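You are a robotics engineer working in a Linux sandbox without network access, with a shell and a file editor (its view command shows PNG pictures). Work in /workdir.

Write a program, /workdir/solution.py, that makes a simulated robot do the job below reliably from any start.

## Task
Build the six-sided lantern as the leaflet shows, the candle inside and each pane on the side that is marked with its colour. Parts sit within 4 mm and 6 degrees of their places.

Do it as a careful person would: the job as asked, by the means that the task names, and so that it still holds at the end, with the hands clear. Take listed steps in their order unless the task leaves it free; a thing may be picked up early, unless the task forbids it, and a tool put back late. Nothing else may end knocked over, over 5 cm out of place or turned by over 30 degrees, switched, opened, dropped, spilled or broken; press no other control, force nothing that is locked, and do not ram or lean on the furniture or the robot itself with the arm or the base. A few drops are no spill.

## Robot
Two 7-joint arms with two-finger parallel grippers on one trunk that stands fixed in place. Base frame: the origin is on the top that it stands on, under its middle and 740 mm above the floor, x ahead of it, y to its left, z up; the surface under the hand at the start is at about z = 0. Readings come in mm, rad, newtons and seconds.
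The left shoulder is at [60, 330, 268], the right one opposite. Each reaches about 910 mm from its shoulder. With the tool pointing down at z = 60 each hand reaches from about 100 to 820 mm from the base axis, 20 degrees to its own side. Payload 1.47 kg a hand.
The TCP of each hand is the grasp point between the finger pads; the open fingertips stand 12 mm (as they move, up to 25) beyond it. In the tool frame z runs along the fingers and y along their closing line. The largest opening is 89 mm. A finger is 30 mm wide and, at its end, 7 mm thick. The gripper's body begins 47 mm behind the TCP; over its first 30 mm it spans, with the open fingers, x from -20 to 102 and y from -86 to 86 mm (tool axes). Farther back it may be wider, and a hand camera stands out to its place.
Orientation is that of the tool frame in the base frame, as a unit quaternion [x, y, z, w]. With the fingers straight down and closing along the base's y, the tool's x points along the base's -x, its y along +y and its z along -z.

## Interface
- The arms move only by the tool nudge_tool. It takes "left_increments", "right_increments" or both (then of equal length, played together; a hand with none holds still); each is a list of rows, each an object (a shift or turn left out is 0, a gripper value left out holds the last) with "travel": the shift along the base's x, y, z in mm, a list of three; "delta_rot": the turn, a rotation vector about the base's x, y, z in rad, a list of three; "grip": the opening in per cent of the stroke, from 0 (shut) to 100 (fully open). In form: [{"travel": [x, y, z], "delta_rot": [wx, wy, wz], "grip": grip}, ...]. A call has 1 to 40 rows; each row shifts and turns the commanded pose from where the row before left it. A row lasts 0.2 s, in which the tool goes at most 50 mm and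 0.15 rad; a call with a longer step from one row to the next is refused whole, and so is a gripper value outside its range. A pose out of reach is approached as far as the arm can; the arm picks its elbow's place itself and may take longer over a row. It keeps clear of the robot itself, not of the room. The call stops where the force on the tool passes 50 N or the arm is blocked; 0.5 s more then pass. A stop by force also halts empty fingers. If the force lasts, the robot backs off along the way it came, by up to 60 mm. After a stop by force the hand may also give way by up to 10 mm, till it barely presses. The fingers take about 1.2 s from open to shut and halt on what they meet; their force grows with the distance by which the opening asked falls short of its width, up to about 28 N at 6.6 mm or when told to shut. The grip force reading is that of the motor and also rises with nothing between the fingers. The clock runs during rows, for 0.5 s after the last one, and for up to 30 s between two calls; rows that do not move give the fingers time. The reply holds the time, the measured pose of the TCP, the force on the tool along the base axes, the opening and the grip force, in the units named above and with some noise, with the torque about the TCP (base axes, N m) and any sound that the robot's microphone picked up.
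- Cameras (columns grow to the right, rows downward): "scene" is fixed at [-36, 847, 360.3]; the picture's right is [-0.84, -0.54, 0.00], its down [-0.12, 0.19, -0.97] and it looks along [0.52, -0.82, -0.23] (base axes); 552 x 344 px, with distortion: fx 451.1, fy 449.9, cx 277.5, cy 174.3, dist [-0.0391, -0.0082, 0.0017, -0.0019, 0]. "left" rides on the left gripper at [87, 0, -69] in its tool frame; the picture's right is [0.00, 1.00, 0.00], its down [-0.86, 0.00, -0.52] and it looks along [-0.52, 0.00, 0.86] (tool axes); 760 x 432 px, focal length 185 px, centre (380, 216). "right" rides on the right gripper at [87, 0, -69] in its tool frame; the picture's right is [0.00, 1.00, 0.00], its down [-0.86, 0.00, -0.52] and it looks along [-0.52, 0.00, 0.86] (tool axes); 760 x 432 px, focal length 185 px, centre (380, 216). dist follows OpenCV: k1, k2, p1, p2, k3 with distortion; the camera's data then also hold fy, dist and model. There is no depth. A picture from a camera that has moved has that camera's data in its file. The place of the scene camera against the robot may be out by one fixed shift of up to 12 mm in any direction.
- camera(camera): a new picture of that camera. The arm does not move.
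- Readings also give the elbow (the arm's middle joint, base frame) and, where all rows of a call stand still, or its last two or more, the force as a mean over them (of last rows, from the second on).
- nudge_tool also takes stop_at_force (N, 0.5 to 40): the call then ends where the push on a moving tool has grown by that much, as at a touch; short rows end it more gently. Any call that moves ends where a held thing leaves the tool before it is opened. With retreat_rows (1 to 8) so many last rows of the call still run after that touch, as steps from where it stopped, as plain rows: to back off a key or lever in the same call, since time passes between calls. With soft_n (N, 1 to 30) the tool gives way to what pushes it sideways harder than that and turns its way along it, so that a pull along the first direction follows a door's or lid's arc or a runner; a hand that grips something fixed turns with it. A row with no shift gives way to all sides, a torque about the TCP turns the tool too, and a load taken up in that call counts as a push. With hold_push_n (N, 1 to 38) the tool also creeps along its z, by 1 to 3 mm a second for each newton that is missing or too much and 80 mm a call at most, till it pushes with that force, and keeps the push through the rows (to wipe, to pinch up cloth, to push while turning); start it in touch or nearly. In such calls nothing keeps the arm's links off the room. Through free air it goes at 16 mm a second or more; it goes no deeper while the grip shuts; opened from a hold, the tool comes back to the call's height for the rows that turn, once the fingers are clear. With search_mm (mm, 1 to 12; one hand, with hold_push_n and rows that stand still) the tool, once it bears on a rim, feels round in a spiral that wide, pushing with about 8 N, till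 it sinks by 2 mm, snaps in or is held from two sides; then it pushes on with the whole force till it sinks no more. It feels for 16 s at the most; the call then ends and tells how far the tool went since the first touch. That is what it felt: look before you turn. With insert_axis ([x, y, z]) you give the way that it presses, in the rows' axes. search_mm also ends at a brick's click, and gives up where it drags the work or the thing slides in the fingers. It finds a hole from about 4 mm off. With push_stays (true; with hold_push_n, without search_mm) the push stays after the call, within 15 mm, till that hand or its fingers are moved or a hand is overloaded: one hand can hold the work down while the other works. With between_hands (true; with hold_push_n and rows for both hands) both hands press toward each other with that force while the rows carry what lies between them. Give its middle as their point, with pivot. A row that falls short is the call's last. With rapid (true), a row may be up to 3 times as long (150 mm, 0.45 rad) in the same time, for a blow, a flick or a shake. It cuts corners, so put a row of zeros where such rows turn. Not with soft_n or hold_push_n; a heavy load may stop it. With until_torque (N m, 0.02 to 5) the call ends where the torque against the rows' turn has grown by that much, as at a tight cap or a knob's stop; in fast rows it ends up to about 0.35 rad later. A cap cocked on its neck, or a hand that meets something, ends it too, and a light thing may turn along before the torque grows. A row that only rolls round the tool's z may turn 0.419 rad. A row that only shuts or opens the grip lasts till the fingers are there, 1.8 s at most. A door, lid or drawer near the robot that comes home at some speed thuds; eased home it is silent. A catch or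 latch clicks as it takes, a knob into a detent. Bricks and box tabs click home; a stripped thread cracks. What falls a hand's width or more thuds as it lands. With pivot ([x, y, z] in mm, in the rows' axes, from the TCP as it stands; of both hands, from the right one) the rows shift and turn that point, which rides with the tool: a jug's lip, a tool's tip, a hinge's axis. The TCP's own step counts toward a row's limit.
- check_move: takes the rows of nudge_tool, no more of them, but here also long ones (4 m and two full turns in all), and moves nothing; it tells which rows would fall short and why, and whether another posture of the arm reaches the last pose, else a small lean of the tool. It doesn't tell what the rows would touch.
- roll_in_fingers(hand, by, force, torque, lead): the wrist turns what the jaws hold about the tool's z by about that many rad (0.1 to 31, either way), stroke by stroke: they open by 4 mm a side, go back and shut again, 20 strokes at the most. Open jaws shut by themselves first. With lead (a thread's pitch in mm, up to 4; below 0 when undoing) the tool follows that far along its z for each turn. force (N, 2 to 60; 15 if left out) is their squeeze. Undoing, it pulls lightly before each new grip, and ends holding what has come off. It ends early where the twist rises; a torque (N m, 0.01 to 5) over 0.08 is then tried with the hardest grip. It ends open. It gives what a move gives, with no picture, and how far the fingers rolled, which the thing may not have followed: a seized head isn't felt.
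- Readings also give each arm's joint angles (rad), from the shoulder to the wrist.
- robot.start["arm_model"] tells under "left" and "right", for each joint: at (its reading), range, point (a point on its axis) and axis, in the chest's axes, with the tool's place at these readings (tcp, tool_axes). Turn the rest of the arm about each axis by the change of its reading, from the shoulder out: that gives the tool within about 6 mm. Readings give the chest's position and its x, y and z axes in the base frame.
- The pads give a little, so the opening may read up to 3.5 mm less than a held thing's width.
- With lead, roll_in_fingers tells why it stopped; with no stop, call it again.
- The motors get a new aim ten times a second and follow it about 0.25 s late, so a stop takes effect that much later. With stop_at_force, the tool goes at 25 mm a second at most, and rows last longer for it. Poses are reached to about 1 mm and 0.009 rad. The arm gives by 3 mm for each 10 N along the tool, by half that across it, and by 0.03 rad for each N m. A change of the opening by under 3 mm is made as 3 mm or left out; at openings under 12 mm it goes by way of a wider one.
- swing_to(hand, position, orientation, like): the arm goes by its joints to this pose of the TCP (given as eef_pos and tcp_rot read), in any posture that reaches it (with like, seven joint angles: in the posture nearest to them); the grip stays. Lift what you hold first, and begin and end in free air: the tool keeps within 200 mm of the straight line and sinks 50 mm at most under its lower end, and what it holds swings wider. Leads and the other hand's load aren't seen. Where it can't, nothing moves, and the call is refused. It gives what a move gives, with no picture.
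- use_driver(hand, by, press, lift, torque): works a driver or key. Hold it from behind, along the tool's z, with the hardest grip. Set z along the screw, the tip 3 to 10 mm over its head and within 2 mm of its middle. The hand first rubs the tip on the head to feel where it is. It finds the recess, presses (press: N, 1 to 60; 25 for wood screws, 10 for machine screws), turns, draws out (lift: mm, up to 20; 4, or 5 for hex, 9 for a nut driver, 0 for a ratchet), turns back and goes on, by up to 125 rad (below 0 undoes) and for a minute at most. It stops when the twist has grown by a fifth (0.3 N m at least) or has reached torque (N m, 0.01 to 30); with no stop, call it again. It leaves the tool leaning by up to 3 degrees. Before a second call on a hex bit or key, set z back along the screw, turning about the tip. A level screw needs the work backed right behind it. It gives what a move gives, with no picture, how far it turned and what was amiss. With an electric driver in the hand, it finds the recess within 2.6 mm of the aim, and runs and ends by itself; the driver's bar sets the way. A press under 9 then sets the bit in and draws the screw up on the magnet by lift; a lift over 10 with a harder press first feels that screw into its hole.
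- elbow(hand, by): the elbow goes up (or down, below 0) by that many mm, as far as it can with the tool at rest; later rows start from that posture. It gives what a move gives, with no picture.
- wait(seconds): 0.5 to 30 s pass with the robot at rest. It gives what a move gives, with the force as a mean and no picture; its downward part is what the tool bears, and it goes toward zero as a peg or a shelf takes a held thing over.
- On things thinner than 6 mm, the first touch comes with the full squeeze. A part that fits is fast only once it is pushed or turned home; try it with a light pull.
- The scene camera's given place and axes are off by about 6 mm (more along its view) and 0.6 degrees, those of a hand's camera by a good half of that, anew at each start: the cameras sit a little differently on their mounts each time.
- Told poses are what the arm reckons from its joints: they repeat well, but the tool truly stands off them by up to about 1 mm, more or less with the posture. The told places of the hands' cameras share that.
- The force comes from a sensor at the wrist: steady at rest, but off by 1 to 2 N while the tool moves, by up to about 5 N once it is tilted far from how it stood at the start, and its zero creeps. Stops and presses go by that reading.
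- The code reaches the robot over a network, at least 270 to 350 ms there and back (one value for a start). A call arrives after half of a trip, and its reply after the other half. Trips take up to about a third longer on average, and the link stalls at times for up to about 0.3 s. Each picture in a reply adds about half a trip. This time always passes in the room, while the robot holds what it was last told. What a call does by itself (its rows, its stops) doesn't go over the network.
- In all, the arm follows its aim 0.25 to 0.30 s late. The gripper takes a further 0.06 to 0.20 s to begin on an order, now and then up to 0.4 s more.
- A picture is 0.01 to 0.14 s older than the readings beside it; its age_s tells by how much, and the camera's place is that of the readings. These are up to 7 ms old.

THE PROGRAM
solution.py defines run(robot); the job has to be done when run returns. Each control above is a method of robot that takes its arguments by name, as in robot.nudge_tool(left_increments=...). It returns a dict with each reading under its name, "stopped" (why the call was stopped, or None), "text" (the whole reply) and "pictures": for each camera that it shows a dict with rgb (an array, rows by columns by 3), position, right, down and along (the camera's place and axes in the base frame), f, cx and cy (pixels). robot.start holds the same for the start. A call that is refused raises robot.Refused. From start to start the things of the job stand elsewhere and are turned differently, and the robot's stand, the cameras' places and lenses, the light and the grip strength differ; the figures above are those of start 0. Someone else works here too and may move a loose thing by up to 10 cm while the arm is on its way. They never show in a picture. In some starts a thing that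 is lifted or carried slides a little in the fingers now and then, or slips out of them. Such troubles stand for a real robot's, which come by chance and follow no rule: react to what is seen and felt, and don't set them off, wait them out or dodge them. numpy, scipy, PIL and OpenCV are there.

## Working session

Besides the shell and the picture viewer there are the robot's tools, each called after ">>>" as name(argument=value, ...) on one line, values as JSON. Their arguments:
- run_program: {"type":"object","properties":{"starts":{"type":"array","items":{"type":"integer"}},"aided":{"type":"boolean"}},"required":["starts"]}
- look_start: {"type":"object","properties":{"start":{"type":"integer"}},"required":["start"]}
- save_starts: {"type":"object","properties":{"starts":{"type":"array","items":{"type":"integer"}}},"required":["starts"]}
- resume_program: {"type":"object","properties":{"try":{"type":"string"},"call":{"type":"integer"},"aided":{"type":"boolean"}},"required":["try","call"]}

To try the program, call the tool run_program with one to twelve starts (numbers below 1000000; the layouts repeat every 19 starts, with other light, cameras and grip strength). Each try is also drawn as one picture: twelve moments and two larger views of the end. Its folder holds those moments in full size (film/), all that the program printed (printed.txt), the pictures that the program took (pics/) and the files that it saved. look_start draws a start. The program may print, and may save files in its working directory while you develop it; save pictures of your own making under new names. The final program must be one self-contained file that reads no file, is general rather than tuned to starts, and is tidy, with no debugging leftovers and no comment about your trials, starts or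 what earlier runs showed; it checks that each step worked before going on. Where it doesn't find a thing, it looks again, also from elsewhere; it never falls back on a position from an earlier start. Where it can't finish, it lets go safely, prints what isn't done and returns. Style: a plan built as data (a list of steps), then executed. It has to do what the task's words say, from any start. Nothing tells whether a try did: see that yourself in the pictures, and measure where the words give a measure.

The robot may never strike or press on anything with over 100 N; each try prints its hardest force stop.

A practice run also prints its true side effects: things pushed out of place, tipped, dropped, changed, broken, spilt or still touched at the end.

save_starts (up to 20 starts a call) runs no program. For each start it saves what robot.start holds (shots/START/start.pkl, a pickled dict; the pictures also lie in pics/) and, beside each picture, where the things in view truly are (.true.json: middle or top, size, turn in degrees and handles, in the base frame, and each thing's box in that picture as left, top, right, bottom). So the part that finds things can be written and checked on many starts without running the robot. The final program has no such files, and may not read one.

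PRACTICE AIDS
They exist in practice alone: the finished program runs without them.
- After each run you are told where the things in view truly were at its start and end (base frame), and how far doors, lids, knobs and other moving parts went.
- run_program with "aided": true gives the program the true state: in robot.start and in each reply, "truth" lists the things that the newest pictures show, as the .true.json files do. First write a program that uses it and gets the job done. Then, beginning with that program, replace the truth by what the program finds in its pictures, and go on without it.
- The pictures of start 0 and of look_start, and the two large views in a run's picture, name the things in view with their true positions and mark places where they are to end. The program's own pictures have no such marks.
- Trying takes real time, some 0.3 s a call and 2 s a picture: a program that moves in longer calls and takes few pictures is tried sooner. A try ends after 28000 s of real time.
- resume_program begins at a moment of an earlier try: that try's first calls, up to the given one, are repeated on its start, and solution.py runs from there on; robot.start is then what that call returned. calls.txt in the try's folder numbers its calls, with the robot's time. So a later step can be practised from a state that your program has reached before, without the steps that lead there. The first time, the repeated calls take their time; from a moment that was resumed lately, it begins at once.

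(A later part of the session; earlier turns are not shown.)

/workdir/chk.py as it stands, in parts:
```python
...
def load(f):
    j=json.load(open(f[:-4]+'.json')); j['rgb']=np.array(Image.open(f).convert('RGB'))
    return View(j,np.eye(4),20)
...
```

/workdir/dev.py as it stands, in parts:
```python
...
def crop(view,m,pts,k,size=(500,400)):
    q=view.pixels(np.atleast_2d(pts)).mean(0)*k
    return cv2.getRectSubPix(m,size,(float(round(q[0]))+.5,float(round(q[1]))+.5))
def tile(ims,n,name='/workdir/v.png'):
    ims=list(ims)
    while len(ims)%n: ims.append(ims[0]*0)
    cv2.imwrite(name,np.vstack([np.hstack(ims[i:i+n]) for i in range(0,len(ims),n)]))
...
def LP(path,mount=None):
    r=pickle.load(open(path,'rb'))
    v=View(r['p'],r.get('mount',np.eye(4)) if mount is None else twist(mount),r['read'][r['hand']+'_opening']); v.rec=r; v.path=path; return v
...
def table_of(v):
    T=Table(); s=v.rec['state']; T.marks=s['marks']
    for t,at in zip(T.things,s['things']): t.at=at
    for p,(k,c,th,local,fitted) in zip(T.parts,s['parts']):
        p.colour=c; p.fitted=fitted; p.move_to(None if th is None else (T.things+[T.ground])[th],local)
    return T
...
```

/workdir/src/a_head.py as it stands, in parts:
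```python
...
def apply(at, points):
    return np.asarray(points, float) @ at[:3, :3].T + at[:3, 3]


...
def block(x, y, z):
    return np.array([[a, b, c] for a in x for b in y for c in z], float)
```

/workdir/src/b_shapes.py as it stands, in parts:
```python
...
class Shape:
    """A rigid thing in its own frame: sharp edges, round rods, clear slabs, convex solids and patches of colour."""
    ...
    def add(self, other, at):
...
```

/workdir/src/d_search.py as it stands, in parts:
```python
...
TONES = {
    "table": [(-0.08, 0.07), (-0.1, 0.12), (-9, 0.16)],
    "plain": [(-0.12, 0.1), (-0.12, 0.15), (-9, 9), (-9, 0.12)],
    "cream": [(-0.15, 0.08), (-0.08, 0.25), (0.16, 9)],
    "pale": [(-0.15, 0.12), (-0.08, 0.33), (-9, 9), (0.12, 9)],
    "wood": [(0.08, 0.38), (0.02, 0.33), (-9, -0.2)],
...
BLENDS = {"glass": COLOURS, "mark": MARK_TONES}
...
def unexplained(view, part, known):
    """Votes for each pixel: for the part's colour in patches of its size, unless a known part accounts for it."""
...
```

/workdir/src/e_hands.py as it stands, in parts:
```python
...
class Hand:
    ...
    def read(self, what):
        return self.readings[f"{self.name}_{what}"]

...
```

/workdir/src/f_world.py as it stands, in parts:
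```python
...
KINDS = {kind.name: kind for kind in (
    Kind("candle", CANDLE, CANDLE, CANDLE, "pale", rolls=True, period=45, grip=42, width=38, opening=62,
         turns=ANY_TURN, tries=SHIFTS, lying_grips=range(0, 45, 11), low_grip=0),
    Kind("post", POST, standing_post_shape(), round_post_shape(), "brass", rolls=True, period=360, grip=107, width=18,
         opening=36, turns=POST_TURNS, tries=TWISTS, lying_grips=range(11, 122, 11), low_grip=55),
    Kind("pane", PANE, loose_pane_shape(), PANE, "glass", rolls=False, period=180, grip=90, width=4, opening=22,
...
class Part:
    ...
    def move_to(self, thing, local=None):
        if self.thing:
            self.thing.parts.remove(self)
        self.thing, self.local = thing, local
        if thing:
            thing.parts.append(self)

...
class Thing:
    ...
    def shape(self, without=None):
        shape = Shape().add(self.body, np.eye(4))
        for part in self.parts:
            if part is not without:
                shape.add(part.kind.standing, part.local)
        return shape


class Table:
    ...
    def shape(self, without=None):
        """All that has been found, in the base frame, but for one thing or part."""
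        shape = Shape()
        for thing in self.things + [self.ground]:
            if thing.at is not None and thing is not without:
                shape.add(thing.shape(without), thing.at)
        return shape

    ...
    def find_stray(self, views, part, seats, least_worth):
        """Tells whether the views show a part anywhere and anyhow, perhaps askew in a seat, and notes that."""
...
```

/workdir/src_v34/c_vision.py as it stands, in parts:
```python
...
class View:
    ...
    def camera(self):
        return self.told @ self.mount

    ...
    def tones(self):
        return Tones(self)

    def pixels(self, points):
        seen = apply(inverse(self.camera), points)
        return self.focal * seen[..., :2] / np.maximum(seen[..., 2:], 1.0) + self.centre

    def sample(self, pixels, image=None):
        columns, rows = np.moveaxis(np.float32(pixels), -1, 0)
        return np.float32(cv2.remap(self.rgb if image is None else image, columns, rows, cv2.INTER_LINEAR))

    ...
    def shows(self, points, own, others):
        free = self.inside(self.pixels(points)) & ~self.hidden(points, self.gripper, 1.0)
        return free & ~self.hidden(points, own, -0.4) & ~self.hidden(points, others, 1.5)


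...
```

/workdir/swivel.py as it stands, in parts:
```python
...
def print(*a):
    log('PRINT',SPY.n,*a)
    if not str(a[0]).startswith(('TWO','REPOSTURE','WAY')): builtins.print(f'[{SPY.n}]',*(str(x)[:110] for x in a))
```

```bash
cd /workdir && cat mkset.py t39.py t101.py dev.py spy.py inject.py; cat e20.py | head -30; ls runs/064_start1000 | head -40
```

```text
# collects look_for sequences that ended with a stray into strayset.pkl
exec(open('dev.py').read())
import re
KEY=dict(post='post',pane='pane',candle='votive',roof='roof'); MID=dict(post=62,pane=54,candle=34,roof=51)
OUT=[]
exec(open('t25.py').read().split("if __name__")[0].split('\n',1)[1]) if 0 else None
def num(f): return int(re.findall(r'p(\d+).pkl',f)[0])
for d in sorted(x for a in sys.argv[1:] for x in glob.glob(f'runs/{a}_start*')):
    F=sorted(glob.glob(d+'/p*.pkl'),key=num); R=[pickle.load(open(f,'rb')) for f in F]; groups=[]; last=''
    for f,r in zip(F,R):
        t=r['tag']
        if 'look_for' in t and ('look_round' in t or 'look_over' in t):
            if 'look_round' in t and 'look_round' not in last or 'look_for' not in last: groups.append([])
            groups[-1].append((f,r))
        last=t
    seen=set()
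    for g in groups:
        if len(g)<4: continue
        st=g[-1][1]['state']; lost=[i for i,p in enumerate(st['parts']) if p[2] is None]
        if len(lost)!=1: continue
        i=lost[0]; k=st['parts'][i][0]; T=table_of(LP(g[-1][0]))
        known=[apply(p.at,[0,0,MID[k]]) for p in T.parts if p.thing and p.kind.name==k]
        tr={tuple(t['centre']):t for f,r in g for t in r['truth'] or [] if t['name'].endswith(KEY[k]) and min([np.linalg.norm(c-t['centre']) for c in known],default=99)>7}
        if len(tr)!=1: print(g[0][0],k,'truth?',list(tr)); continue
        t=list(tr.values())[0]
        if tuple(t['centre']) in seen: continue
        seen.add(tuple(t['centre'])); OUT.append(([f for f,r in g][:7],g[-1][0],i,t))
print(len(OUT)); pickle.dump(OUT,open('strayset.pkl','wb'))
exec(open('t25.py').read().split("if len(sys.argv)>1 and sys.argv[1]=='tones'")[0])
import time
from multiprocessing import Pool
MID=dict(post=62,pane=54,candle=34,roof=51)
if not os.path.exists('set23.pkl'):
    pickle.dump([(F,F[0],i,t) for d,k,c,i,F,t in cases() if t],open('set23.pkl','wb'))
S=pickle.load(open('set23.pkl','rb'))+pickle.load(open('strayset.pkl','rb'))
OLD=pickle.load(open('strays.pkl','rb'))
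def one(n):
    F,fs,i,t=S[n]; V=[LP(f) for f in F]; T=table_of(LP(fs)); part=T.parts[i]; k=part.kind.name; t0=time.time()
    for f,j,at,err in OLD:
        if f.split('/')[1]==fs.split('/')[1] and f<fs and err<8 and j!=i: T.parts[j].move_to(T.ground,at)
    part.move_to(None); part.left_at=V[0].tool
    if not T.find_stray(V,part,[part.home],1.0): return n,None,f'{n} {fs[5:]} {k} {t["centre"]} {t["tilt"]} NONE',None
    w=worth_of(fit(part.views,part.kind.rough,part.at,T.shape(without=part),np.ones(6),reaches=(1,)),part.views,part,T.shape(without=part)); at=part.at; err=np.linalg.norm(apply(at,[0,0,MID[k]])-t['centre']); tilt=np.degrees(np.arccos(np.clip(at[2,2],-1,1)))
    dt=abs(tilt-t['tilt']) if k!='pane' else abs(lean_of(at)-min(t['tilt'],180-t['tilt']))
    dy=abs(wrap(yaw_of(at)-t['yaw'],180)) if k=='pane' else 0
    v=part.views[0]; im=crop(v,draw(v,[(part.kind.rough,at)],T.shape(without=part),3),apply(at,[0,0,MID[k]]),3,(300,300)); cv2.putText(im,str(n),(3,16),0,.6,(0,0,255),2)
    return n,(err,dt,dy,w),f'{n} w{w:.2f} {fs[5:]} {k} {t["centre"]} {t["tilt"]} err {err:.1f} dt {dt:.1f} dy {dy:.1f} {time.time()-t0:.0f}s',im
if __name__=='__main__':
    with Pool(2) as P: R=P.map(one,[int(a) for a in sys.argv[1:]] or range(len(S)),1)
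    bad=[r for r in R if r[1] is None or r[1][0]>4.5 or r[1][1]>5 or r[1][2]>5 or len(sys.argv)>1]
    for r in bad: print(r[2])
    print(np.sort([r[1][3] for r in R if r[1]])[:12].round(2))
    print(len(R),'bad',len(bad),'median',np.median([r[1] for r in R if r[1]],0))
    if any(r[3] is not None for r in bad): tile([r[3] for r in bad if r[3] is not None],5)
exec(open('dev.py').read())
tg=[(n,t) for n,t in tags(63,127) if 49<n<=83]
V=[LS(63,127,n) for n,t in tg]
T=table_of(V[-1]); part=T.spare('candle')[0]; part.left_at=place(367,56,280)
c=np.array([214,418,19.])
for k in (7,11,15):
    views=V[:k]; known=[o for o in T.parts if o.thing and o is not part]
    maps=[unexplained(v,part,known) for v in views]
    print(k,[tuple(s.astype(int).tolist()) for s in blobs(views,maps,part.left_at)])
    print('  votes at true',[round(float(v.sample(v.pixels((c+[0,0,10])[None,None]),m)[0,0]),2) for v,m in zip(views,maps)])
    at,votes=fill_blob(views,maps,CANDLE,c,2); others=T.shape(without=part); best=best_views(views,CANDLE,at,others); f=fit_loose(best,part.kind,at,others)
    print('  ',pose_str(at),votes,pose_str(f.at),f.share,f.count,worth_of(f,best,part,others))
ims=[cv2.resize(np.hstack([v.rgb[...,::-1],cv2.cvtColor(np.uint8(np.clip(128+100*m,0,255)),cv2.COLOR_GRAY2BGR)]),None,fx=.6,fy=.6) for v,m in list(zip(V,maps))[:8]]
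tile(ims,2)
import pickle,glob,sys,os,json
for f in sorted(glob.glob('/workdir/src/[a-y]_*.py')): exec(compile(open(f).read(),f,'exec'))
np.set_printoptions(precision=2,suppress=True,linewidth=200)
def pose_str(at): return '%.2f %.2f %.2f yaw %.2f lean %.2f'%(*at[:3,3],yaw_of(at),lean_of(at))
def draw(view,items,others=None,k=2,grip=False):
    m=cv2.resize(view.rgb[...,::-1].astype(np.uint8),None,fx=k,fy=k,interpolation=cv2.INTER_CUBIC)
    for shape,at in items:
        p,_=shape.outline(apply(inverse(at),view.camera[:3,3])); p=apply(at,p)
        ok=view.shows(p,Shape().add(shape,at),others or Shape())
        for q in view.pixels(p[ok]): cv2.circle(m,tuple(np.rint(((q+.5)*k-.5)*4).astype(int).tolist()),2,(255,255,0),-1,cv2.LINE_AA,2)
    if grip:
        for c,_ in view.gripper.solids[2:]:
            cv2.polylines(m,[cv2.convexHull(np.rint(view.pixels(c)*k).astype(np.int32))],True,(0,0,255))
    return m
def crop(view,m,pts,k,size=(500,400)):
    q=view.pixels(np.atleast_2d(pts)).mean(0)*k
    return cv2.getRectSubPix(m,size,(float(round(q[0]))+.5,float(round(q[1]))+.5))
def tile(ims,n,name='/workdir/v.png'):
    ims=list(ims)
    while len(ims)%n: ims.append(ims[0]*0)
    cv2.imwrite(name,np.vstack([np.hstack(ims[i:i+n]) for i in range(0,len(ims),n)]))
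def LV(run,n,mount=None):
    r=pickle.load(open(glob.glob(f'/workdir/runs/{run:03d}_*/p{n:03d}.pkl')[0],'rb'))
    v=View(r['p'],r.get('mount',np.eye(4)) if mount is None else twist(mount),r['read'][r['hand']+'_opening']); v.rec=r; return v
def ortho(v,at,hw,hh,s):
    j,i=np.meshgrid(np.arange(-hw,hw,s),np.arange(hh,-hh,-s))
    q=v.pixels(apply(at,np.stack([j,i,0*j],-1))).astype(np.float32)
    return cv2.remap(v.rgb[...,::-1].astype(np.uint8),q[...,0],q[...,1],cv2.INTER_CUBIC)
def LP(path,mount=None):
    r=pickle.load(open(path,'rb'))
    v=View(r['p'],r.get('mount',np.eye(4)) if mount is None else twist(mount),r['read'][r['hand']+'_opening']); v.rec=r; v.path=path; return v
def LS(run,s,n): return LP(f'/workdir/runs/{run:03d}_start{s}/p{n:03d}.pkl')
def tags(run,s):
    return sorted((int(os.path.basename(f)[1:-4]),pickle.load(open(f,'rb'))['tag']) for f in glob.glob(f'/workdir/runs/{run:03d}_start{s}/p*.pkl'))
def truth_of(d):
    T=[]
    for f in sorted(glob.glob(d+'/p*.pkl'))[:12]: T+=pickle.load(open(f,'rb'))['truth']
    def g(n):
        c=[place(*t['centre'][:2],0,t['yaw']) for t in T if t['name']==n]
        if c: return c[0]
        key=n.split()[0]
        c={tuple(t['centre']):t for t in T if t['name'].endswith(key)}
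        return place(*np.mean([k[:2] for k in c],0),0,list(c.values())[0]['yaw'])
    return {k:g(n) for k,n in dict(plinth='lantern plinth',posts='post holder',panes='pane holder',candle='flameless votive',roof='lantern roof').items()}
def dirs():
    D={}
    for d in sorted(glob.glob('/workdir/runs/01[45]_start*')): D[int(d.split('start')[-1])]=d
    return [D[k] for k in sorted(D)]
def surveys(d): return [LP(f) for f in sorted(glob.glob(d+'/p*.pkl'))[:4]]
def twelve(d):
    F=sorted(glob.glob(d+'/p*.pkl')); M={}
    for f in F[12:]:
        r=pickle.load(open(f,'rb')); M[r['hand']]=r['mount']
        if len(M)==2: break
    V=[LP(f) for f in F[:12]]
    for v in V: v.mount=M.get(v.rec['hand'],v.mount)
    return V
PLINTH=plinth_shape()
def table_of(v):
    T=Table(); s=v.rec['state']; T.marks=s['marks']
    for t,at in zip(T.things,s['things']): t.at=at
    for p,(k,c,th,local,fitted) in zip(T.parts,s['parts']):
        p.colour=c; p.fitted=fitted; p.move_to(None if th is None else (T.things+[T.ground])[th],local)
    return T
def true_in_hand(v,key):
    c=[t for t in v.rec['truth'] if t['name'].endswith(key)]
    return min(c,key=lambda t:np.linalg.norm(v.tool[:3,3]-t['centre']-[0,0,40]))


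# ======== development wrapper
import pickle,builtins,time,inspect,traceback
def log(*a):
    with open('log.txt','a') as f: builtins.print(*a,file=f)
def print(*a): log('PRINT',SPY.n,*a); builtins.print(f'[{SPY.n}]',*(str(x)[:170] for x in a))
def ps(at): return 'None' if at is None else '%.1f %.1f %.1f y%.1f l%.1f'%(*at[:3,3],yaw_of(at),lean_of(at))
def callers(): return '<'.join(f.function for f in inspect.stack(0)[2:9] if f.function not in('call','w','look','<genexpr>','<listcomp>','run','run0','carry_out','ap','advance','make_move','send','<module>'))
class Spy:
    def __init__(s,robot): s.r=robot; s.start=robot.start; s.Refused=robot.Refused; s.n=0; s.last=robot.start; s.truth=None; s.B=None
    def __getattr__(s,name):
        def call(**kw):
            try: r=getattr(s.r,name)(**kw)
            except s.Refused as e: log('   REFUSED',name,callers(),str(e)[:300],{k:np.round(v,2) for k,v in kw.items() if k in('position','like')}); raise
            s.n+=1
            if name=='camera':
                hn=kw['camera']; h=s.B.hands[hn=='right']; T=s.B.table; s.truth=r.get('truth')
                state=dict(things=[t.at for t in T.things],parts=[(p.kind.name,p.colour,p.thing and (T.things+[T.ground]).index(p.thing),p.local,p.fitted) for p in T.parts],marks=T.marks,part=h.part and T.parts.index(h.part),as_taken=h.known,held=h.held)
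                pickle.dump(dict(p=dict(r['pictures'][hn]),hand=hn,read={k:v for k,v in s.last.items() if k not in('pictures','text','truth')},truth=r.get('truth'),tag=callers(),mount=h.mount,state=state),open(f'p{s.n:03d}.pkl','wb'))
            elif name=='check_move':
                if 'fall short' in r['text']: print('CHECK',r['text'][:200])
            else:
                s.last=r
                if r['stopped'] and 'as was asked' not in r['stopped']: print('stopped',callers(),r['stopped'][:70],r['left_eef_pos' if 'left hand' in r['stopped'] else 'right_eef_pos'])
                if 'out of reach' in r['text']: print('REACH',callers(),[l for l in r['text'].split('\n') if 'out of reach' in l][0][50:])
                if 'sound' in r['text'] or 'heard' in r['text']: print('SOUND',[l for l in r['text'].split('\n') if 'sound' in l or 'heard' in l])
                if 'leant' in r['text']: print('LEANT',callers())
            return r
        return call
def spy(owner,name,text):
    f=getattr(owner,name) if owner else globals()[name]
    def w(*a,**k):
        r=f(*a,**k); t=text(r,*a,**k)
        if t: log(f'[{SPY.n} {SPY.last["time_s"]:.0f}s]',t)
        return r
    setattr(owner,name,w) if owner else globals().__setitem__(name,w)
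LASTFIT=[None]
spy(None,'fit',lambda r,*a,**k:LASTFIT.__setitem__(0,r))
spy(Table,'track',lambda r,T,v,th,load:(r or print('LOST',th.name,'%.2f'%LASTFIT[0].share,LASTFIT[0].count,callers())) and f'  track {th.name} {ps(th.at)} s{LASTFIT[0].share:.2f} n{LASTFIT[0].count}')
spy(Table,'search',lambda r,T,v,th,**k:f'search {th.name} {k} {r and ps(r.at)} {r and round(r.share,2)}')
spy(Table,'locate',lambda r,T,v,p,g:f'  locate {p.kind.name} {untwist(inverse(g[0])@r.at).round(1)} s{r.share:.2f} n{r.count}')
spy(Builder,'calibrate',lambda r,B,h:f'calib {h.name} {untwist(h.mount).round(2)} s{LASTFIT[0].share:.2f}')
ap0=Builder.approach
def ap(B,o):
    try: r=ap0(B,o)
    except NoWay: print('NO WAY',o.__name__); raise
    if r.grip and r.part.thing is B.table.ground: print('WAY',r.grip.purpose,r.hand.name,'cost %.0f lean %.0f'%(r.grip.cost,lean_of(r.part.at@r.grip.tool)))
    return r
Builder.approach=ap
spy(Builder,'approach',lambda r,B,o:(f'{name_of(r.part.colour,r.part.kind.name).upper()} {r.hand.name} turn {heading_of(r.grip.tool):.0f} lean {lean_of(r.grip.tool):.0f} r {r.hand.polar(r.path[0])[0]:.0f} wrist {r.hand.wrist(r.path[0]):.0f} {r.hand.wrist(r.path[-1]):.0f} cost {r.grip.cost}' if r.grip else print('SHOVE',r.hand.name,r.path[1][:3,3].round(),r.path[-2][:3,3].round())))
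spy(Hand,'swing',lambda r,h,*a:'travel' in callers() and print('REPOSTURE',h.name,callers()))
MID=dict(post=62,pane=54,candle=34,roof=51); KEY=dict(post='post',pane='pane',candle='votive',roof='roof')
def versus(part,at):
    c=apply(at,[0,0,MID[part.kind.name]]); T=[t for t in SPY.truth or [] if t['name'].endswith(KEY[part.kind.name])]
    if not T: return f'{c.round()} lean {lean_of(at):.0f} yaw {yaw_of(at):.0f}'
    t=min(T,key=lambda t:np.linalg.norm(c-t['centre']))
    return f"{c.round()} err {(c-t['centre']).round(1)} lean {lean_of(at):.1f}/{t['tilt']} yaw {yaw_of(at):.0f}/{t['yaw']:.0f}"
spy(None,'fit_from_two_sides',lambda r,V,p,h:print('TWO SIDES',p.kind.name,'s%.2f'%LASTFIT[0].share,None if r is None else f'{untwist(inverse(h)@r).round(1)} {versus(p,V[0].tool@r)}'))
spy(Table,'track_stray',lambda r,T,v,p:f'  stray {r} s{LASTFIT[0].share:.2f} n{LASTFIT[0].count} {versus(p,p.at)}')
spy(Hand,'close_on',lambda r,h,g,o,gr:f'  close {r} opening {h.read("opening")} miss {untwist(inverse(g)@h.at).round(1)} force {h.read("ft_force")}')
spy(None,'fit_in_hand',lambda r,v,p,h,o:'  in hand '+('None' if r is None else f'{untwist(inverse(h)@r).round(1)} s{LASTFIT[0].share:.2f}'))
spy(Hand,'push_home',lambda r,h,g,d:((r is None or r>np.clip(d/3,4,7)) and print(f'JAM {h.part.kind.name} {r and round(r,1)}')) or f'  short {r and round(r,1)} miss {untwist(inverse(g)@h.at).round(1)}')
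spy(Table,'sits',lambda r,T,v,p:None if r else 'NOT SITTING' if 'look_for' in callers() else print('NOT SITTING',p.kind.name))
spy(Hand,'look',lambda r,h:None)
def strays():
    out=[]
    for t in SPY.truth or []:
        if t['name'].split()[-1] in('post','pane','votive','roof') and (t['tilt']>4): out.append((t['name'],t['centre'],t['yaw'],t['tilt']))
    return out
spy(Builder,'look_for',lambda r,B,p,*a:print('FOUND',p.thing and (p.thing.name,versus(p,p.at)),'' if p.thing else strays()))
run0=globals().get("run0",run)
def run(robot):
    global SPY
    np.set_printoptions(precision=2,suppress=True,linewidth=200)
    SPY=Spy(robot); init=Builder.__init__
    def w(B,r): init(B,r); SPY.B=B
    Builder.__init__=w
    try: run0(SPY)
    finally: Builder.__init__=init
    builtins.print('time',SPY.last['time_s'],'cpu %.0f'%time.process_time())

# ======== development faults
put0=Builder.put; DONE=set(); PICK={}
def put(B,hand,seat):
    n=sum(p.fitted for p in B.table.parts)
    if not PICK:
        rng=np.random.default_rng(int(abs(B.table.plinth.at[0,3])*1000))
        PICK.update(rng=rng,drops={int(rng.integers(1,7)),int(rng.integers(7,10)),int(rng.integers(10,13)),int(rng.choice([0,13,rng.integers(1,7)]))})
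    if n not in DONE and seat.thing is B.table.plinth:
        DONE.add(n); rng=PICK['rng']
        if n in PICK['drops']:
            end=at_height(seat.thing.at@seat.local@inverse(hand.held),280)
            path=hand.arc(hand.at,end); u=rng.uniform(-0.2,1.1); k=max(0,int(min(u,1)*len(path))-2)
            rows=rows_along(hand.at,path); still=[{"travel":[0,0,0]}]
            hand.send(rows[:k]+[dict(r,grip=min(100,(hand.grasp.width+14)/0.89)) for r in (rows[k:k+4] if u>0 else still*3)])
            hand.grip(hand.grasp.opening)
            raise Trouble('INJECTED DROP u %.2f'%u)
    return put0(B,hand,seat)
Builder.put=put
exec(open('/workdir/ed.py').read())
import glob
def sub_any(old,new):
    hits=[f for f in glob.glob('/workdir/src/*.py') if old in open(f).read()]
    assert len(hits)==1,(old,hits); sub(hits[0],old,new)
sub_any('''    return shape.patch("cream", ring(13, CANDLE_HEIGHT, 12)).patch("table", ring(30, CANDLE_HEIGHT, 12))
''','''    for colour, radius in (("cream", 13), ("pale", 13), ("table", 30), ("plain", 30)):
        shape.patch(colour, ring(radius, CANDLE_HEIGHT, 12))
    return shape
''')
sub_any('''    "cream": [(-0.15''','''    "plain": [(-0.12, 0.1), (-0.12, 0.15), (-9, 9), (-9, 0.12)],
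    "cream": [(-0.15''')
sub_any('if one.share > thing.least_share + 0.05 and one.count >= 30:','if one.share > 0.65 and one.count >= 30:')
sub_any('''        self.least_share = 0.6 if period else 0.45
''','')
sub_any('if found.share > thing.least_share and found.count >= 15:','if found.share > (0.6 if thing.period else 0.45) and found.count >= 15:')
sub_any('return inverse(tool) @ found.at if found.share > 0.55 else None','return inverse(tool) @ found.at if found.share > 0.45 else None')
sub_any('''    def solve(self, joints, goal):
        """The posture near this one that reaches the goal, or None."""''','''    def solve(self, joints, goal, slack=0.0):
        """The posture near this one that reaches the goal with the elbow up and elbow and wrist bent, or None."""''')
sub_any('''                easy = abs(joints[1]) < 1.2 and joints[3] > 0.7 and joints[5] > 0.4     # elbow up, elbow and wrist bent
''','''                easy = min(1.2 - abs(joints[1]), joints[3] - 0.7, joints[5] - 0.4) > -slack
''')
sub_any('def follows(self, joints, path, room):','def follows(self, joints, path, room, slack=0.0):')
sub_any('''            joints = self.solve(joints, goal)
''','''            joints = self.solve(joints, goal, slack)
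''')
sub_any('''    def manages(self, path, extra_room):
        return self.arm.follows(np.array(self.read("joint angles")), path, self.elbow_room + extra_room + 15)
''','''    def manages(self, path, extra_room):
calls.txt
film
film.png
log.txt
p002.pkl
p004.pkl
p006.pkl
p008.pkl
p011.pkl
p013.pkl
p015.pkl
p017.pkl
p022.pkl
p024.pkl
p026.pkl
p028.pkl
p033.pkl
p035.pkl
p049.pkl
p051.pkl
p053.pkl
p055.pkl
p057.pkl
p059.pkl
p061.pkl
p063.pkl
p065.pkl
p067.pkl
p069.pkl
pics
printed.txt
solution.py
```

```bash
cd /workdir && export OMP_NUM_THREADS=1 && cat > t102.py <<'EOF'
# builds the set of stray candles
exec(open('dev.py').read())
import re
def num(f): return int(re.findall(r'p(\d+).pkl',f)[0])
OUT=[]
for d in sorted(glob.glob('runs/*_start*')):
    F=sorted(glob.glob(d+'/p*.pkl'),key=num)
    if not F or int(d[5:8])<20: continue
    pr=open(d+'/printed.txt').read() if os.path.exists(d+'/printed.txt') else ''
    if 'candle' not in pr and not d.startswith('runs/064'): continue
    groups=[]; last=''
    for f in F[:120]:
        try: r=pickle.load(open(f,'rb'))
        except Exception: continue
        t=r.get('tag','')
        if 'look_for' in t and ('look_round' in t or 'look_over' in t):
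            if 'look_round' in t and 'look_round' not in last or 'look_for' not in last: groups.append([])
            groups[-1].append((f,r['state'],r['truth']))
        last=t
    seen=set()
    for g in groups:
        if len(g)<4: continue
        st=g[-1][1]; lost=[i for i,p in enumerate(st['parts']) if p[2] is None]
        if len(lost)!=1 or st['parts'][lost[0]][0]!='candle': continue
        tr={tuple(t['centre']):t for f,s,T in g for t in T or [] if t['name'].endswith('votive')}
        if len(tr)<1: continue
        t=list(tr.values())[-1]
        if tuple(t['centre']) in seen or t['tilt']<5: continue
        seen.add(tuple(t['centre'])); OUT.append(([f for f,s,T in g],lost[0],t)); print(d,len(g),len(tr),t['centre'],t['tilt'],t['yaw'])
pickle.dump(OUT,open('candleset.pkl','wb'))
EOF
timeout 500 python3 t102.py
```

```text
runs/025_start3 7 1 [124.0, 87.0, 19.0] 90 -130.0
runs/028_start12 7 1 [255.0, -118.0, 35.0] 52 -7.0
runs/028_start12 7 1 [325.0, -428.0, 19.0] 90 70.0
runs/028_start2 7 1 [374.0, 338.0, 19.0] 90 157.0
runs/035_start39 7 1 [395.0, 43.0, 19.0] 90 -115.0
runs/035_start42 15 2 [317.0, -573.0, -721.0] 90 -89.0
runs/035_start45 7 1 [233.0, -66.0, 19.0] 90 179.0
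runs/035_start45 7 1 [231.0, -65.0, 19.0] 90 164.0
runs/036_start48 7 1 [247.0, -47.0, 19.0] 90 81.0
runs/036_start48 7 1 [413.0, -349.0, 19.0] 90 30.0
runs/036_start48 7 1 [390.0, -370.0, 19.0] 90 140.0
runs/036_start52 7 1 [318.0, 110.0, 19.0] 90 97.0
runs/036_start52 7 1 [318.0, 107.0, 19.0] 90 96.0
runs/036_start52 7 1 [377.0, 382.0, 19.0] 90 -165.0
runs/036_start52 7 1 [377.0, 383.0, 19.0] 90 -164.0
runs/036_start52 7 1 [325.0, 369.0, 19.0] 90 -165.0
runs/036_start52 7 1 [325.0, 368.0, 19.0] 90 -165.0
runs/036_start52 7 1 [295.0, 441.0, 19.0] 90 -150.0
runs/036_start52 7 1 [336.0, 373.0, 19.0] 90 -145.0
runs/036_start52 7 1 [337.0, 373.0, 19.0] 90 -146.0
runs/036_start52 7 1 [377.0, 453.0, 19.0] 90 -156.0
runs/036_start52 4 1 [371.0, 376.0, 19.0] 90 177.0
runs/036_start53 7 1 [434.0, 55.0, 19.0] 90 -48.0
runs/063_start127 15 1 [214.0, 418.0, 19.0] 90 20.0
runs/063_start128 7 1 [442.0, -153.0, 19.0] 90 -37.0
runs/063_start128 7 1 [382.0, -58.0, 19.0] 90 -140.0
runs/063_start128 7 1 [361.0, 120.0, 19.0] 90 55.0
runs/063_start128 7 1 [358.0, 369.0, 19.0] 90 -170.0
runs/063_start128 7 1 [306.0, 416.0, 19.0] 90 -40.0
runs/063_start130 7 1 [445.0, 114.0, 19.0] 90 82.0
runs/063_start130 7 1 [410.0, -79.0, 19.0] 90 160.0
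runs/064_start1000 11 1 [160.0, -118.0, 19.0] 90 -24.0
runs/064_start1001 11 1 [314.0, 86.0, 41.0] 90 37.0
runs/064_start1002 11 1 [448.0, -132.0, 19.0] 90 80.0
runs/064_start1003 11 1 [373.0, 157.0, 19.0] 90 -4.0
runs/064_start1004 11 1 [370.0, 194.0, 19.0] 90 159.0
runs/064_start1005 11 1 [205.0, 115.0, 19.0] 90 -75.0
runs/064_start1006 11 1 [360.0, 49.0, 19.0] 90 124.0
runs/064_start1007 11 1 [141.0, 528.0, 19.0] 90 139.0
runs/064_start1008 11 1 [162.0, 107.0, 41.0] 90 38.0
runs/064_start1009 11 1 [277.0, 84.0, 41.0] 90 103.0
runs/064_start1011 11 1 [285.0, 164.0, 19.0] 90 93.0
```

```bash
cd /workdir && export OMP_NUM_THREADS=1 && cat > t103.py <<'EOF'
exec(open('dev.py').read())
import time
from multiprocessing import Pool
if os.path.exists('patch103.py'): exec(open('patch103.py').read())
S=[s for s in pickle.load(open('candleset.pkl','rb')) if s[2]['centre'][2]>0]
def one(n):
    F,i,t=S[n]; V=[LP(f) for f in F]; T=table_of(V[-1]); part=T.parts[i]; t0=time.time()
    part.move_to(None); part.left_at=V[0].tool
    k0=sum('look_round' in v.rec['tag'] for v in V)
    for k,w in zip((k0+4,k0+8,k0+12),(1.0,0.9,0.8)):
        if k>len(V)+3: return n,None,f'{n} {F[0][5:]} {t["centre"]} NONE {k-4}'
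        if T.find_stray(V[:k],part,[part.home],w): break
    else: return n,None,f'{n} {F[0][5:]} {t["centre"]} NONE all'
    at=part.at; err=np.linalg.norm(apply(at,[0,0,34])-t['centre']); tilt=np.degrees(np.arccos(np.clip(at[2,2],-1,1)))
    return n,(err,abs(tilt-t['tilt'])),f'{n} {F[0][5:]} {t["centre"]} k{k} err {err:.1f} tilt {tilt:.0f} {time.time()-t0:.0f}s'
if __name__=='__main__':
    with Pool(2) as P: R=P.map(one,[int(a) for a in sys.argv[1:]] or range(len(S)),1)
    bad=[r for r in R if r[1] is None or r[1][0]>4.5 or r[1][1]>5]
    for r in (R if len(sys.argv)>1 else bad): print(r[2])
    print(len(R),'bad',len(bad),'late',sum(r[1] is not None and ' k7' not in r[2] for r in R),np.median([r[1] for r in R if r[1]],0))
EOF
rm -f patch103.py; time timeout 550 python3 t103.py
```

```text
0 025_start3/p069.pkl [124.0, 87.0, 19.0] NONE 7
4 035_start39/p047.pkl [395.0, 43.0, 19.0] k7 err 2.3 tilt 96 16s
5 035_start45/p049.pkl [233.0, -66.0, 19.0] k7 err 5.1 tilt 82 16s
8 036_start48/p080.pkl [413.0, -349.0, 19.0] k7 err 2.7 tilt 84 16s
22 063_start127/p053.pkl [214.0, 418.0, 19.0] NONE all
25 063_start128/p113.pkl [361.0, 120.0, 19.0] k7 err 4.3 tilt 84 16s
28 063_start130/p053.pkl [445.0, 114.0, 19.0] k7 err 2.0 tilt 97 16s
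29 063_start130/p085.pkl [410.0, -79.0, 19.0] k7 err 5.7 tilt 81 15s
30 064_start1000/p049.pkl [160.0, -118.0, 19.0] k11 err 4.6 tilt 87 39s
36 064_start1006/p049.pkl [360.0, 49.0, 19.0] k7 err 2.1 tilt 97 16s
37 064_start1007/p044.pkl [141.0, 528.0, 19.0] NONE 11
38 064_start1008/p046.pkl [162.0, 107.0, 41.0] k7 err 2.9 tilt 83 15s
39 064_start1009/p047.pkl [277.0, 84.0, 41.0] k7 err 17.7 tilt 94 15s
40 064_start1011/p050.pkl [285.0, 164.0, 19.0] k7 err 19.0 tilt 90 14s
41 bad 14 late 1 [1.8 0. ]
real	6m8.792s
user	11m43.747s
sys	0m13.277s
```

```bash
cd /workdir && export OMP_NUM_THREADS=1 && cat > t104.py <<'EOF'
exec(open('dev.py').read())
S=[s for s in pickle.load(open('candleset.pkl','rb')) if s[2]['centre'][2]>0]
ims=[]
for n in map(int,sys.argv[1:]):
    F,i,t=S[n]; V=[LP(f) for f in F[:11]]; T=table_of(V[-1]); part=T.parts[i]; part.move_to(None)
    c=np.array(t['centre']); known=[o for o in T.parts if o.thing]
    V=[v for v in V if v.shows(c[None],Shape(),Shape())[0]]
    V=sorted(V,key=lambda v:np.linalg.norm(v.camera[:3,3]-c))[:3]
    V=V+[V[-1]]*(3-len(V))
    for v in V:
        m=unexplained(v,part,known)
        a=crop(v,cv2.resize(v.rgb[...,::-1],None,fx=2,fy=2,interpolation=cv2.INTER_CUBIC),c,2,(240,240))
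        b=crop(v,cv2.resize(cv2.cvtColor(np.uint8(np.clip(128+100*m,0,255)),cv2.COLOR_GRAY2BGR),None,fx=2,fy=2),c,2,(240,240))
        cv2.putText(a,str(n),(3,16),0,.6,(0,0,255),2); ims+=[a,b]
tile(ims,6)
EOF
python3 t104.py 0 22 37 39 40 30
```

```text
(no output)
```

View /workdir/v.png

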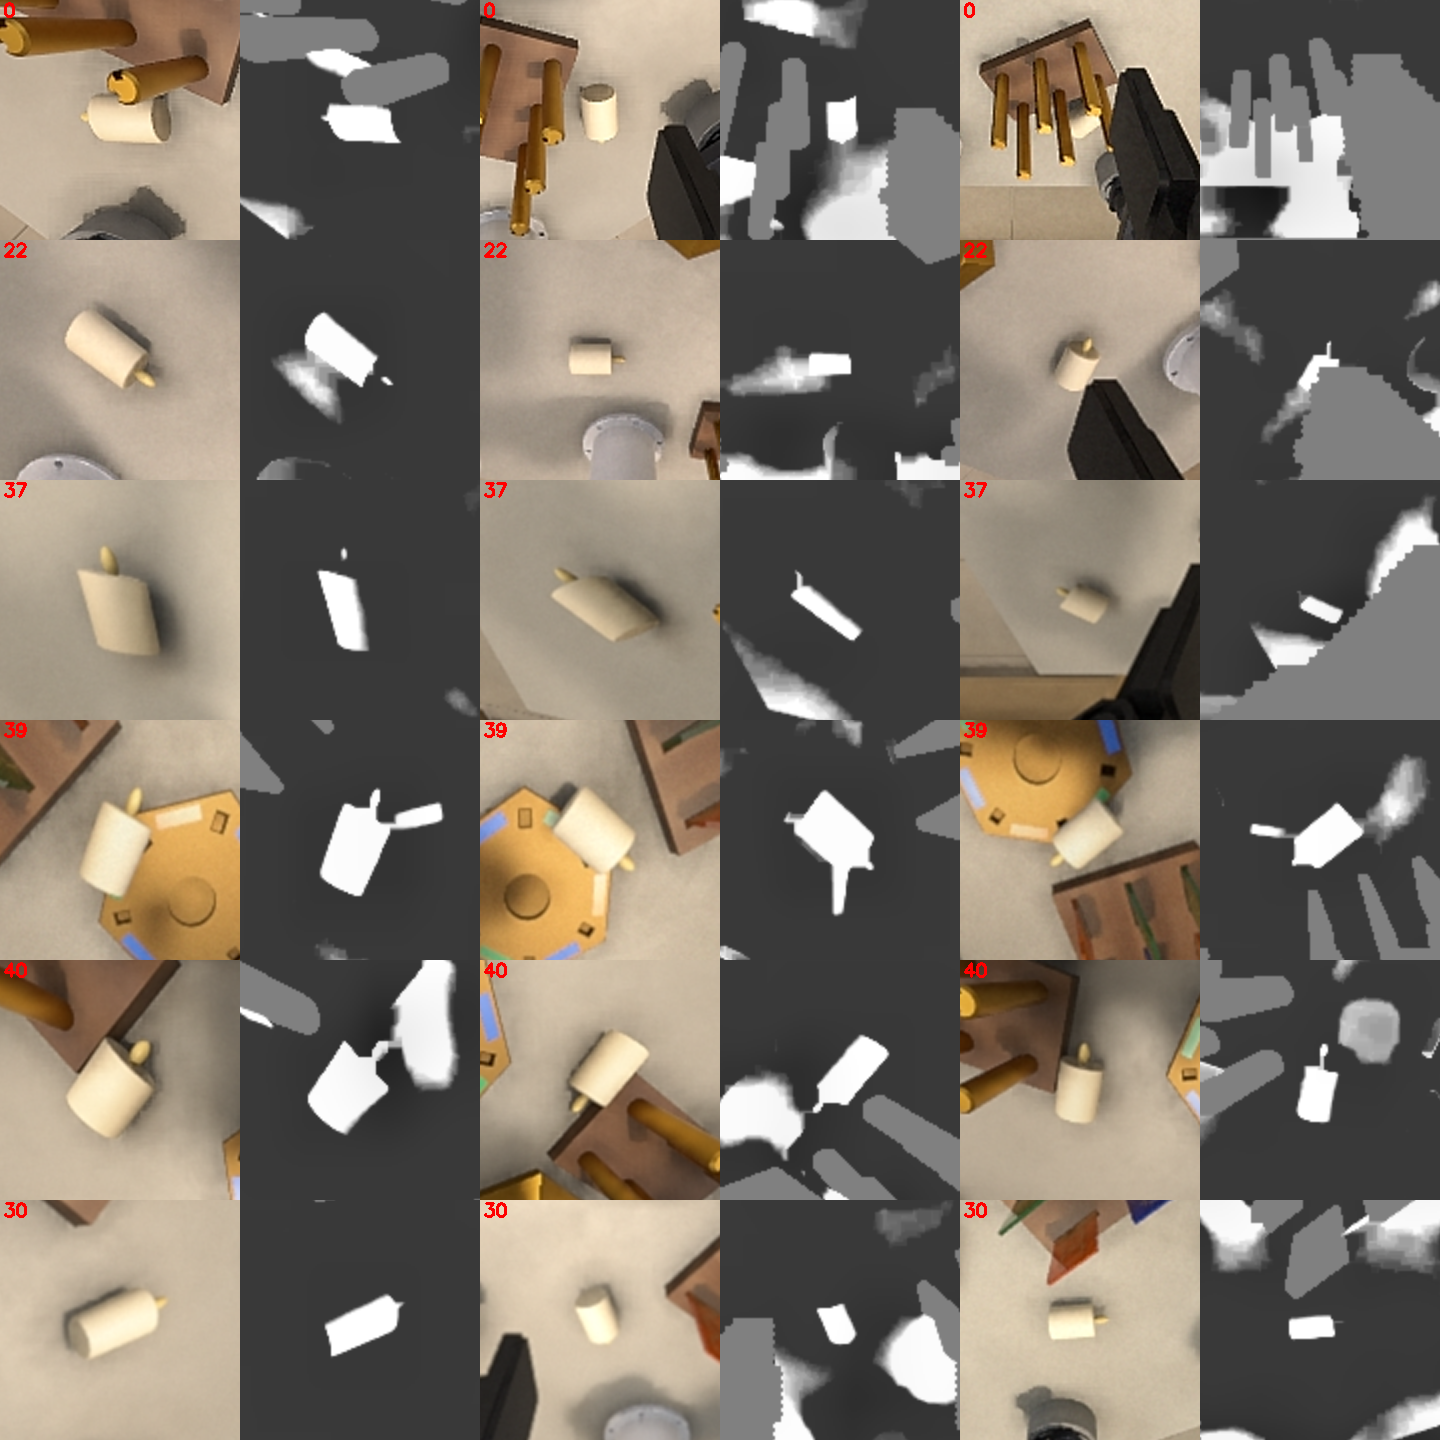

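```bash
cd /workdir && export OMP_NUM_THREADS=1 && cat > t105.py <<'EOF'
exec(open('dev.py').read())
S=[s for s in pickle.load(open('candleset.pkl','rb')) if s[2]['centre'][2]>0]
rows=[]
for n,(F,i,t) in enumerate(S):
    if n in range(11,21): continue
    V=[LP(f) for f in F[:11]]; T=table_of(V[-1]); part=T.parts[i]; part.move_to(None); others=T.shape()
    c=np.array(t['centre']); A=[];B=[]
    for v in V:
        pts=c+np.random.default_rng(0).normal(0,4,(40,3))
        pts=pts[v.shows(pts,Shape(),others)]
        if len(pts)<20: continue
        R=np.float32(v.tones.ratios)
        A.append(np.median(v.sample(v.pixels(pts)[None],R)[0],0))
        tb=block(range(120,480,10),range(-300,500,10),[0]); tb=tb[v.shows(tb,Shape(),others)]; tb=tb[np.linalg.norm(tb-c,axis=1)>60]
        B.append(np.percentile(v.sample(v.pixels(tb)[None],R)[0],[5,95],axis=0))
    A=np.array(A);B=np.array(B)
    print(n,len(A),'cand lo',np.percentile(A,10,0),'hi',np.percentile(A,90,0),'table lo',np.median(B[:,0],0),'hi',np.median(B[:,1],0))
EOF
timeout 500 python3 t105.py
```

```text
0 4 cand lo [-0.06  0.04  0.16  0.31] hi [0.01 0.07 0.47 0.61] table lo [-0.03 -0.02 -0.21 -0.1 ] hi [-0.    0.01  0.17  0.21]
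1 6 cand lo [-0.03  0.03  0.23  0.2 ] hi [0.   0.06 0.4  0.47] table lo [-0.02 -0.02 -0.22 -0.11] hi [-0.    0.01  0.16  0.21]
2 7 cand lo [ 0.01  0.05 -0.1   0.22] hi [0.03 0.08 0.2  0.41] table lo [-0.01 -0.02 -0.21 -0.1 ] hi [0.01 0.01 0.15 0.28]
3 6 cand lo [ 0.    0.03 -0.01  0.14] hi [0.03 0.11 0.34 0.42] table lo [-0.04 -0.04 -0.28 -0.13] hi [-0.    0.01  0.18  0.29]
4 6 cand lo [-0.02  0.03  0.14  0.11] hi [0.01 0.08 0.42 0.3 ] table lo [-0.02 -0.02 -0.3  -0.11] hi [0.   0.01 0.15 0.25]
5 7 cand lo [-0.07  0.    0.35  0.26] hi [-0.01  0.06  0.49  0.3 ] table lo [-0.01 -0.03 -0.3  -0.12] hi [0.01 0.01 0.15 0.19]
6 7 cand lo [-0.07  0.01  0.24  0.15] hi [0.01 0.07 0.44 0.3 ] table lo [-0.02 -0.02 -0.29 -0.1 ] hi [0.   0.01 0.15 0.23]
7 7 cand lo [-0.05  0.01  0.22  0.28] hi [0.01 0.06 0.5  0.49] table lo [-0.02 -0.03 -0.22 -0.11] hi [-0.    0.    0.2   0.27]
8 7 cand lo [-0.    0.05 -0.    0.26] hi [0.03 0.07 0.17 0.37] table lo [-0.01 -0.02 -0.23 -0.1 ] hi [0.   0.01 0.18 0.25]
9 7 cand lo [-0.    0.06 -0.26 -0.04] hi [0.03 0.08 0.05 0.35] table lo [-0.02 -0.02 -0.22 -0.1 ] hi [-0.    0.01  0.19  0.25]
10 7 cand lo [-0.03 -0.01  0.1   0.28] hi [0.02 0.08 0.43 0.42] table lo [-0.03 -0.03 -0.23 -0.11] hi [0.   0.01 0.18 0.24]
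21 7 cand lo [-0.04 -0.03  0.14  0.09] hi [0.03 0.06 0.39 0.32] table lo [-0.02 -0.03 -0.31 -0.14] hi [0.01 0.01 0.14 0.22]
22 10 cand lo [-0.01  0.05 -0.46 -0.39] hi [0.05 0.15 0.31 0.31] table lo [-0.03 -0.03 -0.25 -0.12] hi [-0.    0.    0.16  0.16]
23 6 cand lo [-0.   -0.01  0.13  0.35] hi [0.02 0.08 0.28 0.47] table lo [-0.03 -0.02 -0.17 -0.11] hi [-0.    0.01  0.14  0.24]
24 7 cand lo [-0.03 -0.01  0.21  0.24] hi [-0.    0.06  0.35  0.32] table lo [-0.03 -0.03 -0.24 -0.11] hi [-0.    0.01  0.15  0.24]
25 7 cand lo [-0.05  0.01  0.27  0.27] hi [-0.01  0.05  0.42  0.5 ] table lo [-0.03 -0.02 -0.24 -0.1 ] hi [-0.01  0.01  0.14  0.22]
26 7 cand lo [-0.01  0.05 -0.17 -0.18] hi [0.05 0.16 0.28 0.32] table lo [-0.02 -0.02 -0.21 -0.11] hi [0.   0.01 0.13 0.25]
27 7 cand lo [0.   0.05 0.02 0.06] hi [0.02 0.08 0.3  0.29] table lo [-0.02 -0.02 -0.21 -0.11] hi [0.01 0.01 0.14 0.24]
28 7 cand lo [-0.    0.05  0.01  0.13] hi [0.04 0.09 0.35 0.31] table lo [-0.03 -0.05 -0.32 -0.12] hi [ 0.   -0.01  0.17  0.2 ]
29 7 cand lo [-0.03 -0.    0.23  0.19] hi [0.01 0.06 0.42 0.35] table lo [-0.03 -0.05 -0.31 -0.14] hi [-0.01 -0.01  0.19  0.25]
30 8 cand lo [-0.06 -0.01  0.18  0.14] hi [-0.    0.07  0.41  0.3 ] table lo [-0.04 -0.04 -0.33 -0.11] hi [-0.    0.02  0.16  0.22]
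31 11 cand lo [-0.11 -0.01  0.3   0.27] hi [-0.    0.06  0.49  0.34] table lo [-0.03 -0.04 -0.28 -0.11] hi [0.   0.02 0.16 0.16]
32 8 cand lo [-0.05  0.02  0.15  0.32] hi [0.02 0.08 0.4  0.55] table lo [-0.02 -0.02 -0.2  -0.11] hi [0.   0.01 0.13 0.28]
33 10 cand lo [-0.07  0.02  0.01  0.05] hi [0.05 0.14 0.39 0.39] table lo [-0.03 -0.03 -0.29 -0.11] hi [0.   0.01 0.15 0.23]
34 11 cand lo [-0.02  0.03 -0.01  0.26] hi [0.03 0.08 0.34 0.37] table lo [-0.03 -0.04 -0.28 -0.11] hi [ 0.   -0.    0.19  0.18]
35 9 cand lo [-0.1  -0.06  0.34  0.22] hi [-0.03  0.04  0.42  0.3 ] table lo [-0.03 -0.03 -0.26 -0.08] hi [-0.01  0.    0.14  0.2 ]
36 10 cand lo [-0.05 -0.    0.23  0.19] hi [0.02 0.07 0.43 0.28] table lo [-0.01 -0.02 -0.26 -0.12] hi [0.01 0.01 0.13 0.15]
37 5 cand lo [-0.01  0.05 -0.07 -0.01] hi [ 0.02  0.07 -0.04  0.13] table lo [-0.02 -0.03 -0.34 -0.1 ] hi [-0.    0.01  0.15  0.18]
38 9 cand lo [-0.08 -0.05  0.25  0.22] hi [-0.04  0.04  0.47  0.39] table lo [-0.02 -0.02 -0.27 -0.11] hi [-0.    0.01  0.15  0.21]
39 10 cand lo [-0.06 -0.03  0.34  0.41] hi [-0.01  0.05  0.5   0.57] table lo [-0.04 -0.04 -0.29 -0.11] hi [0.01 0.01 0.17 0.27]
40 10 cand lo [-0.04  0.02  0.26  0.26] hi [0.01 0.07 0.41 0.43] table lo [-0.02 -0.03 -0.34 -0.1 ] hi [-0.   -0.    0.19  0.21]
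```

```bash
cd /workdir && export OMP_NUM_THREADS=1 && cat > patch103.py <<'EOF'
TONES["ivory"]=[(-0.08,0.1),(0.035,0.22),(-0.5,9)]
TONES["bright"]=[(-0.18,0.08),(-0.12,0.22),(0.26,9)]
BLENDS["wax"]=("ivory","bright")
KINDS["candle"].tone="wax"
EOF
sed -i "1a if os.path.exists('patch103.py'): exec(open('patch103.py').read())" t104.py && python3 t104.py 0 22 37 39 40 30
```

```text
(no output)
```

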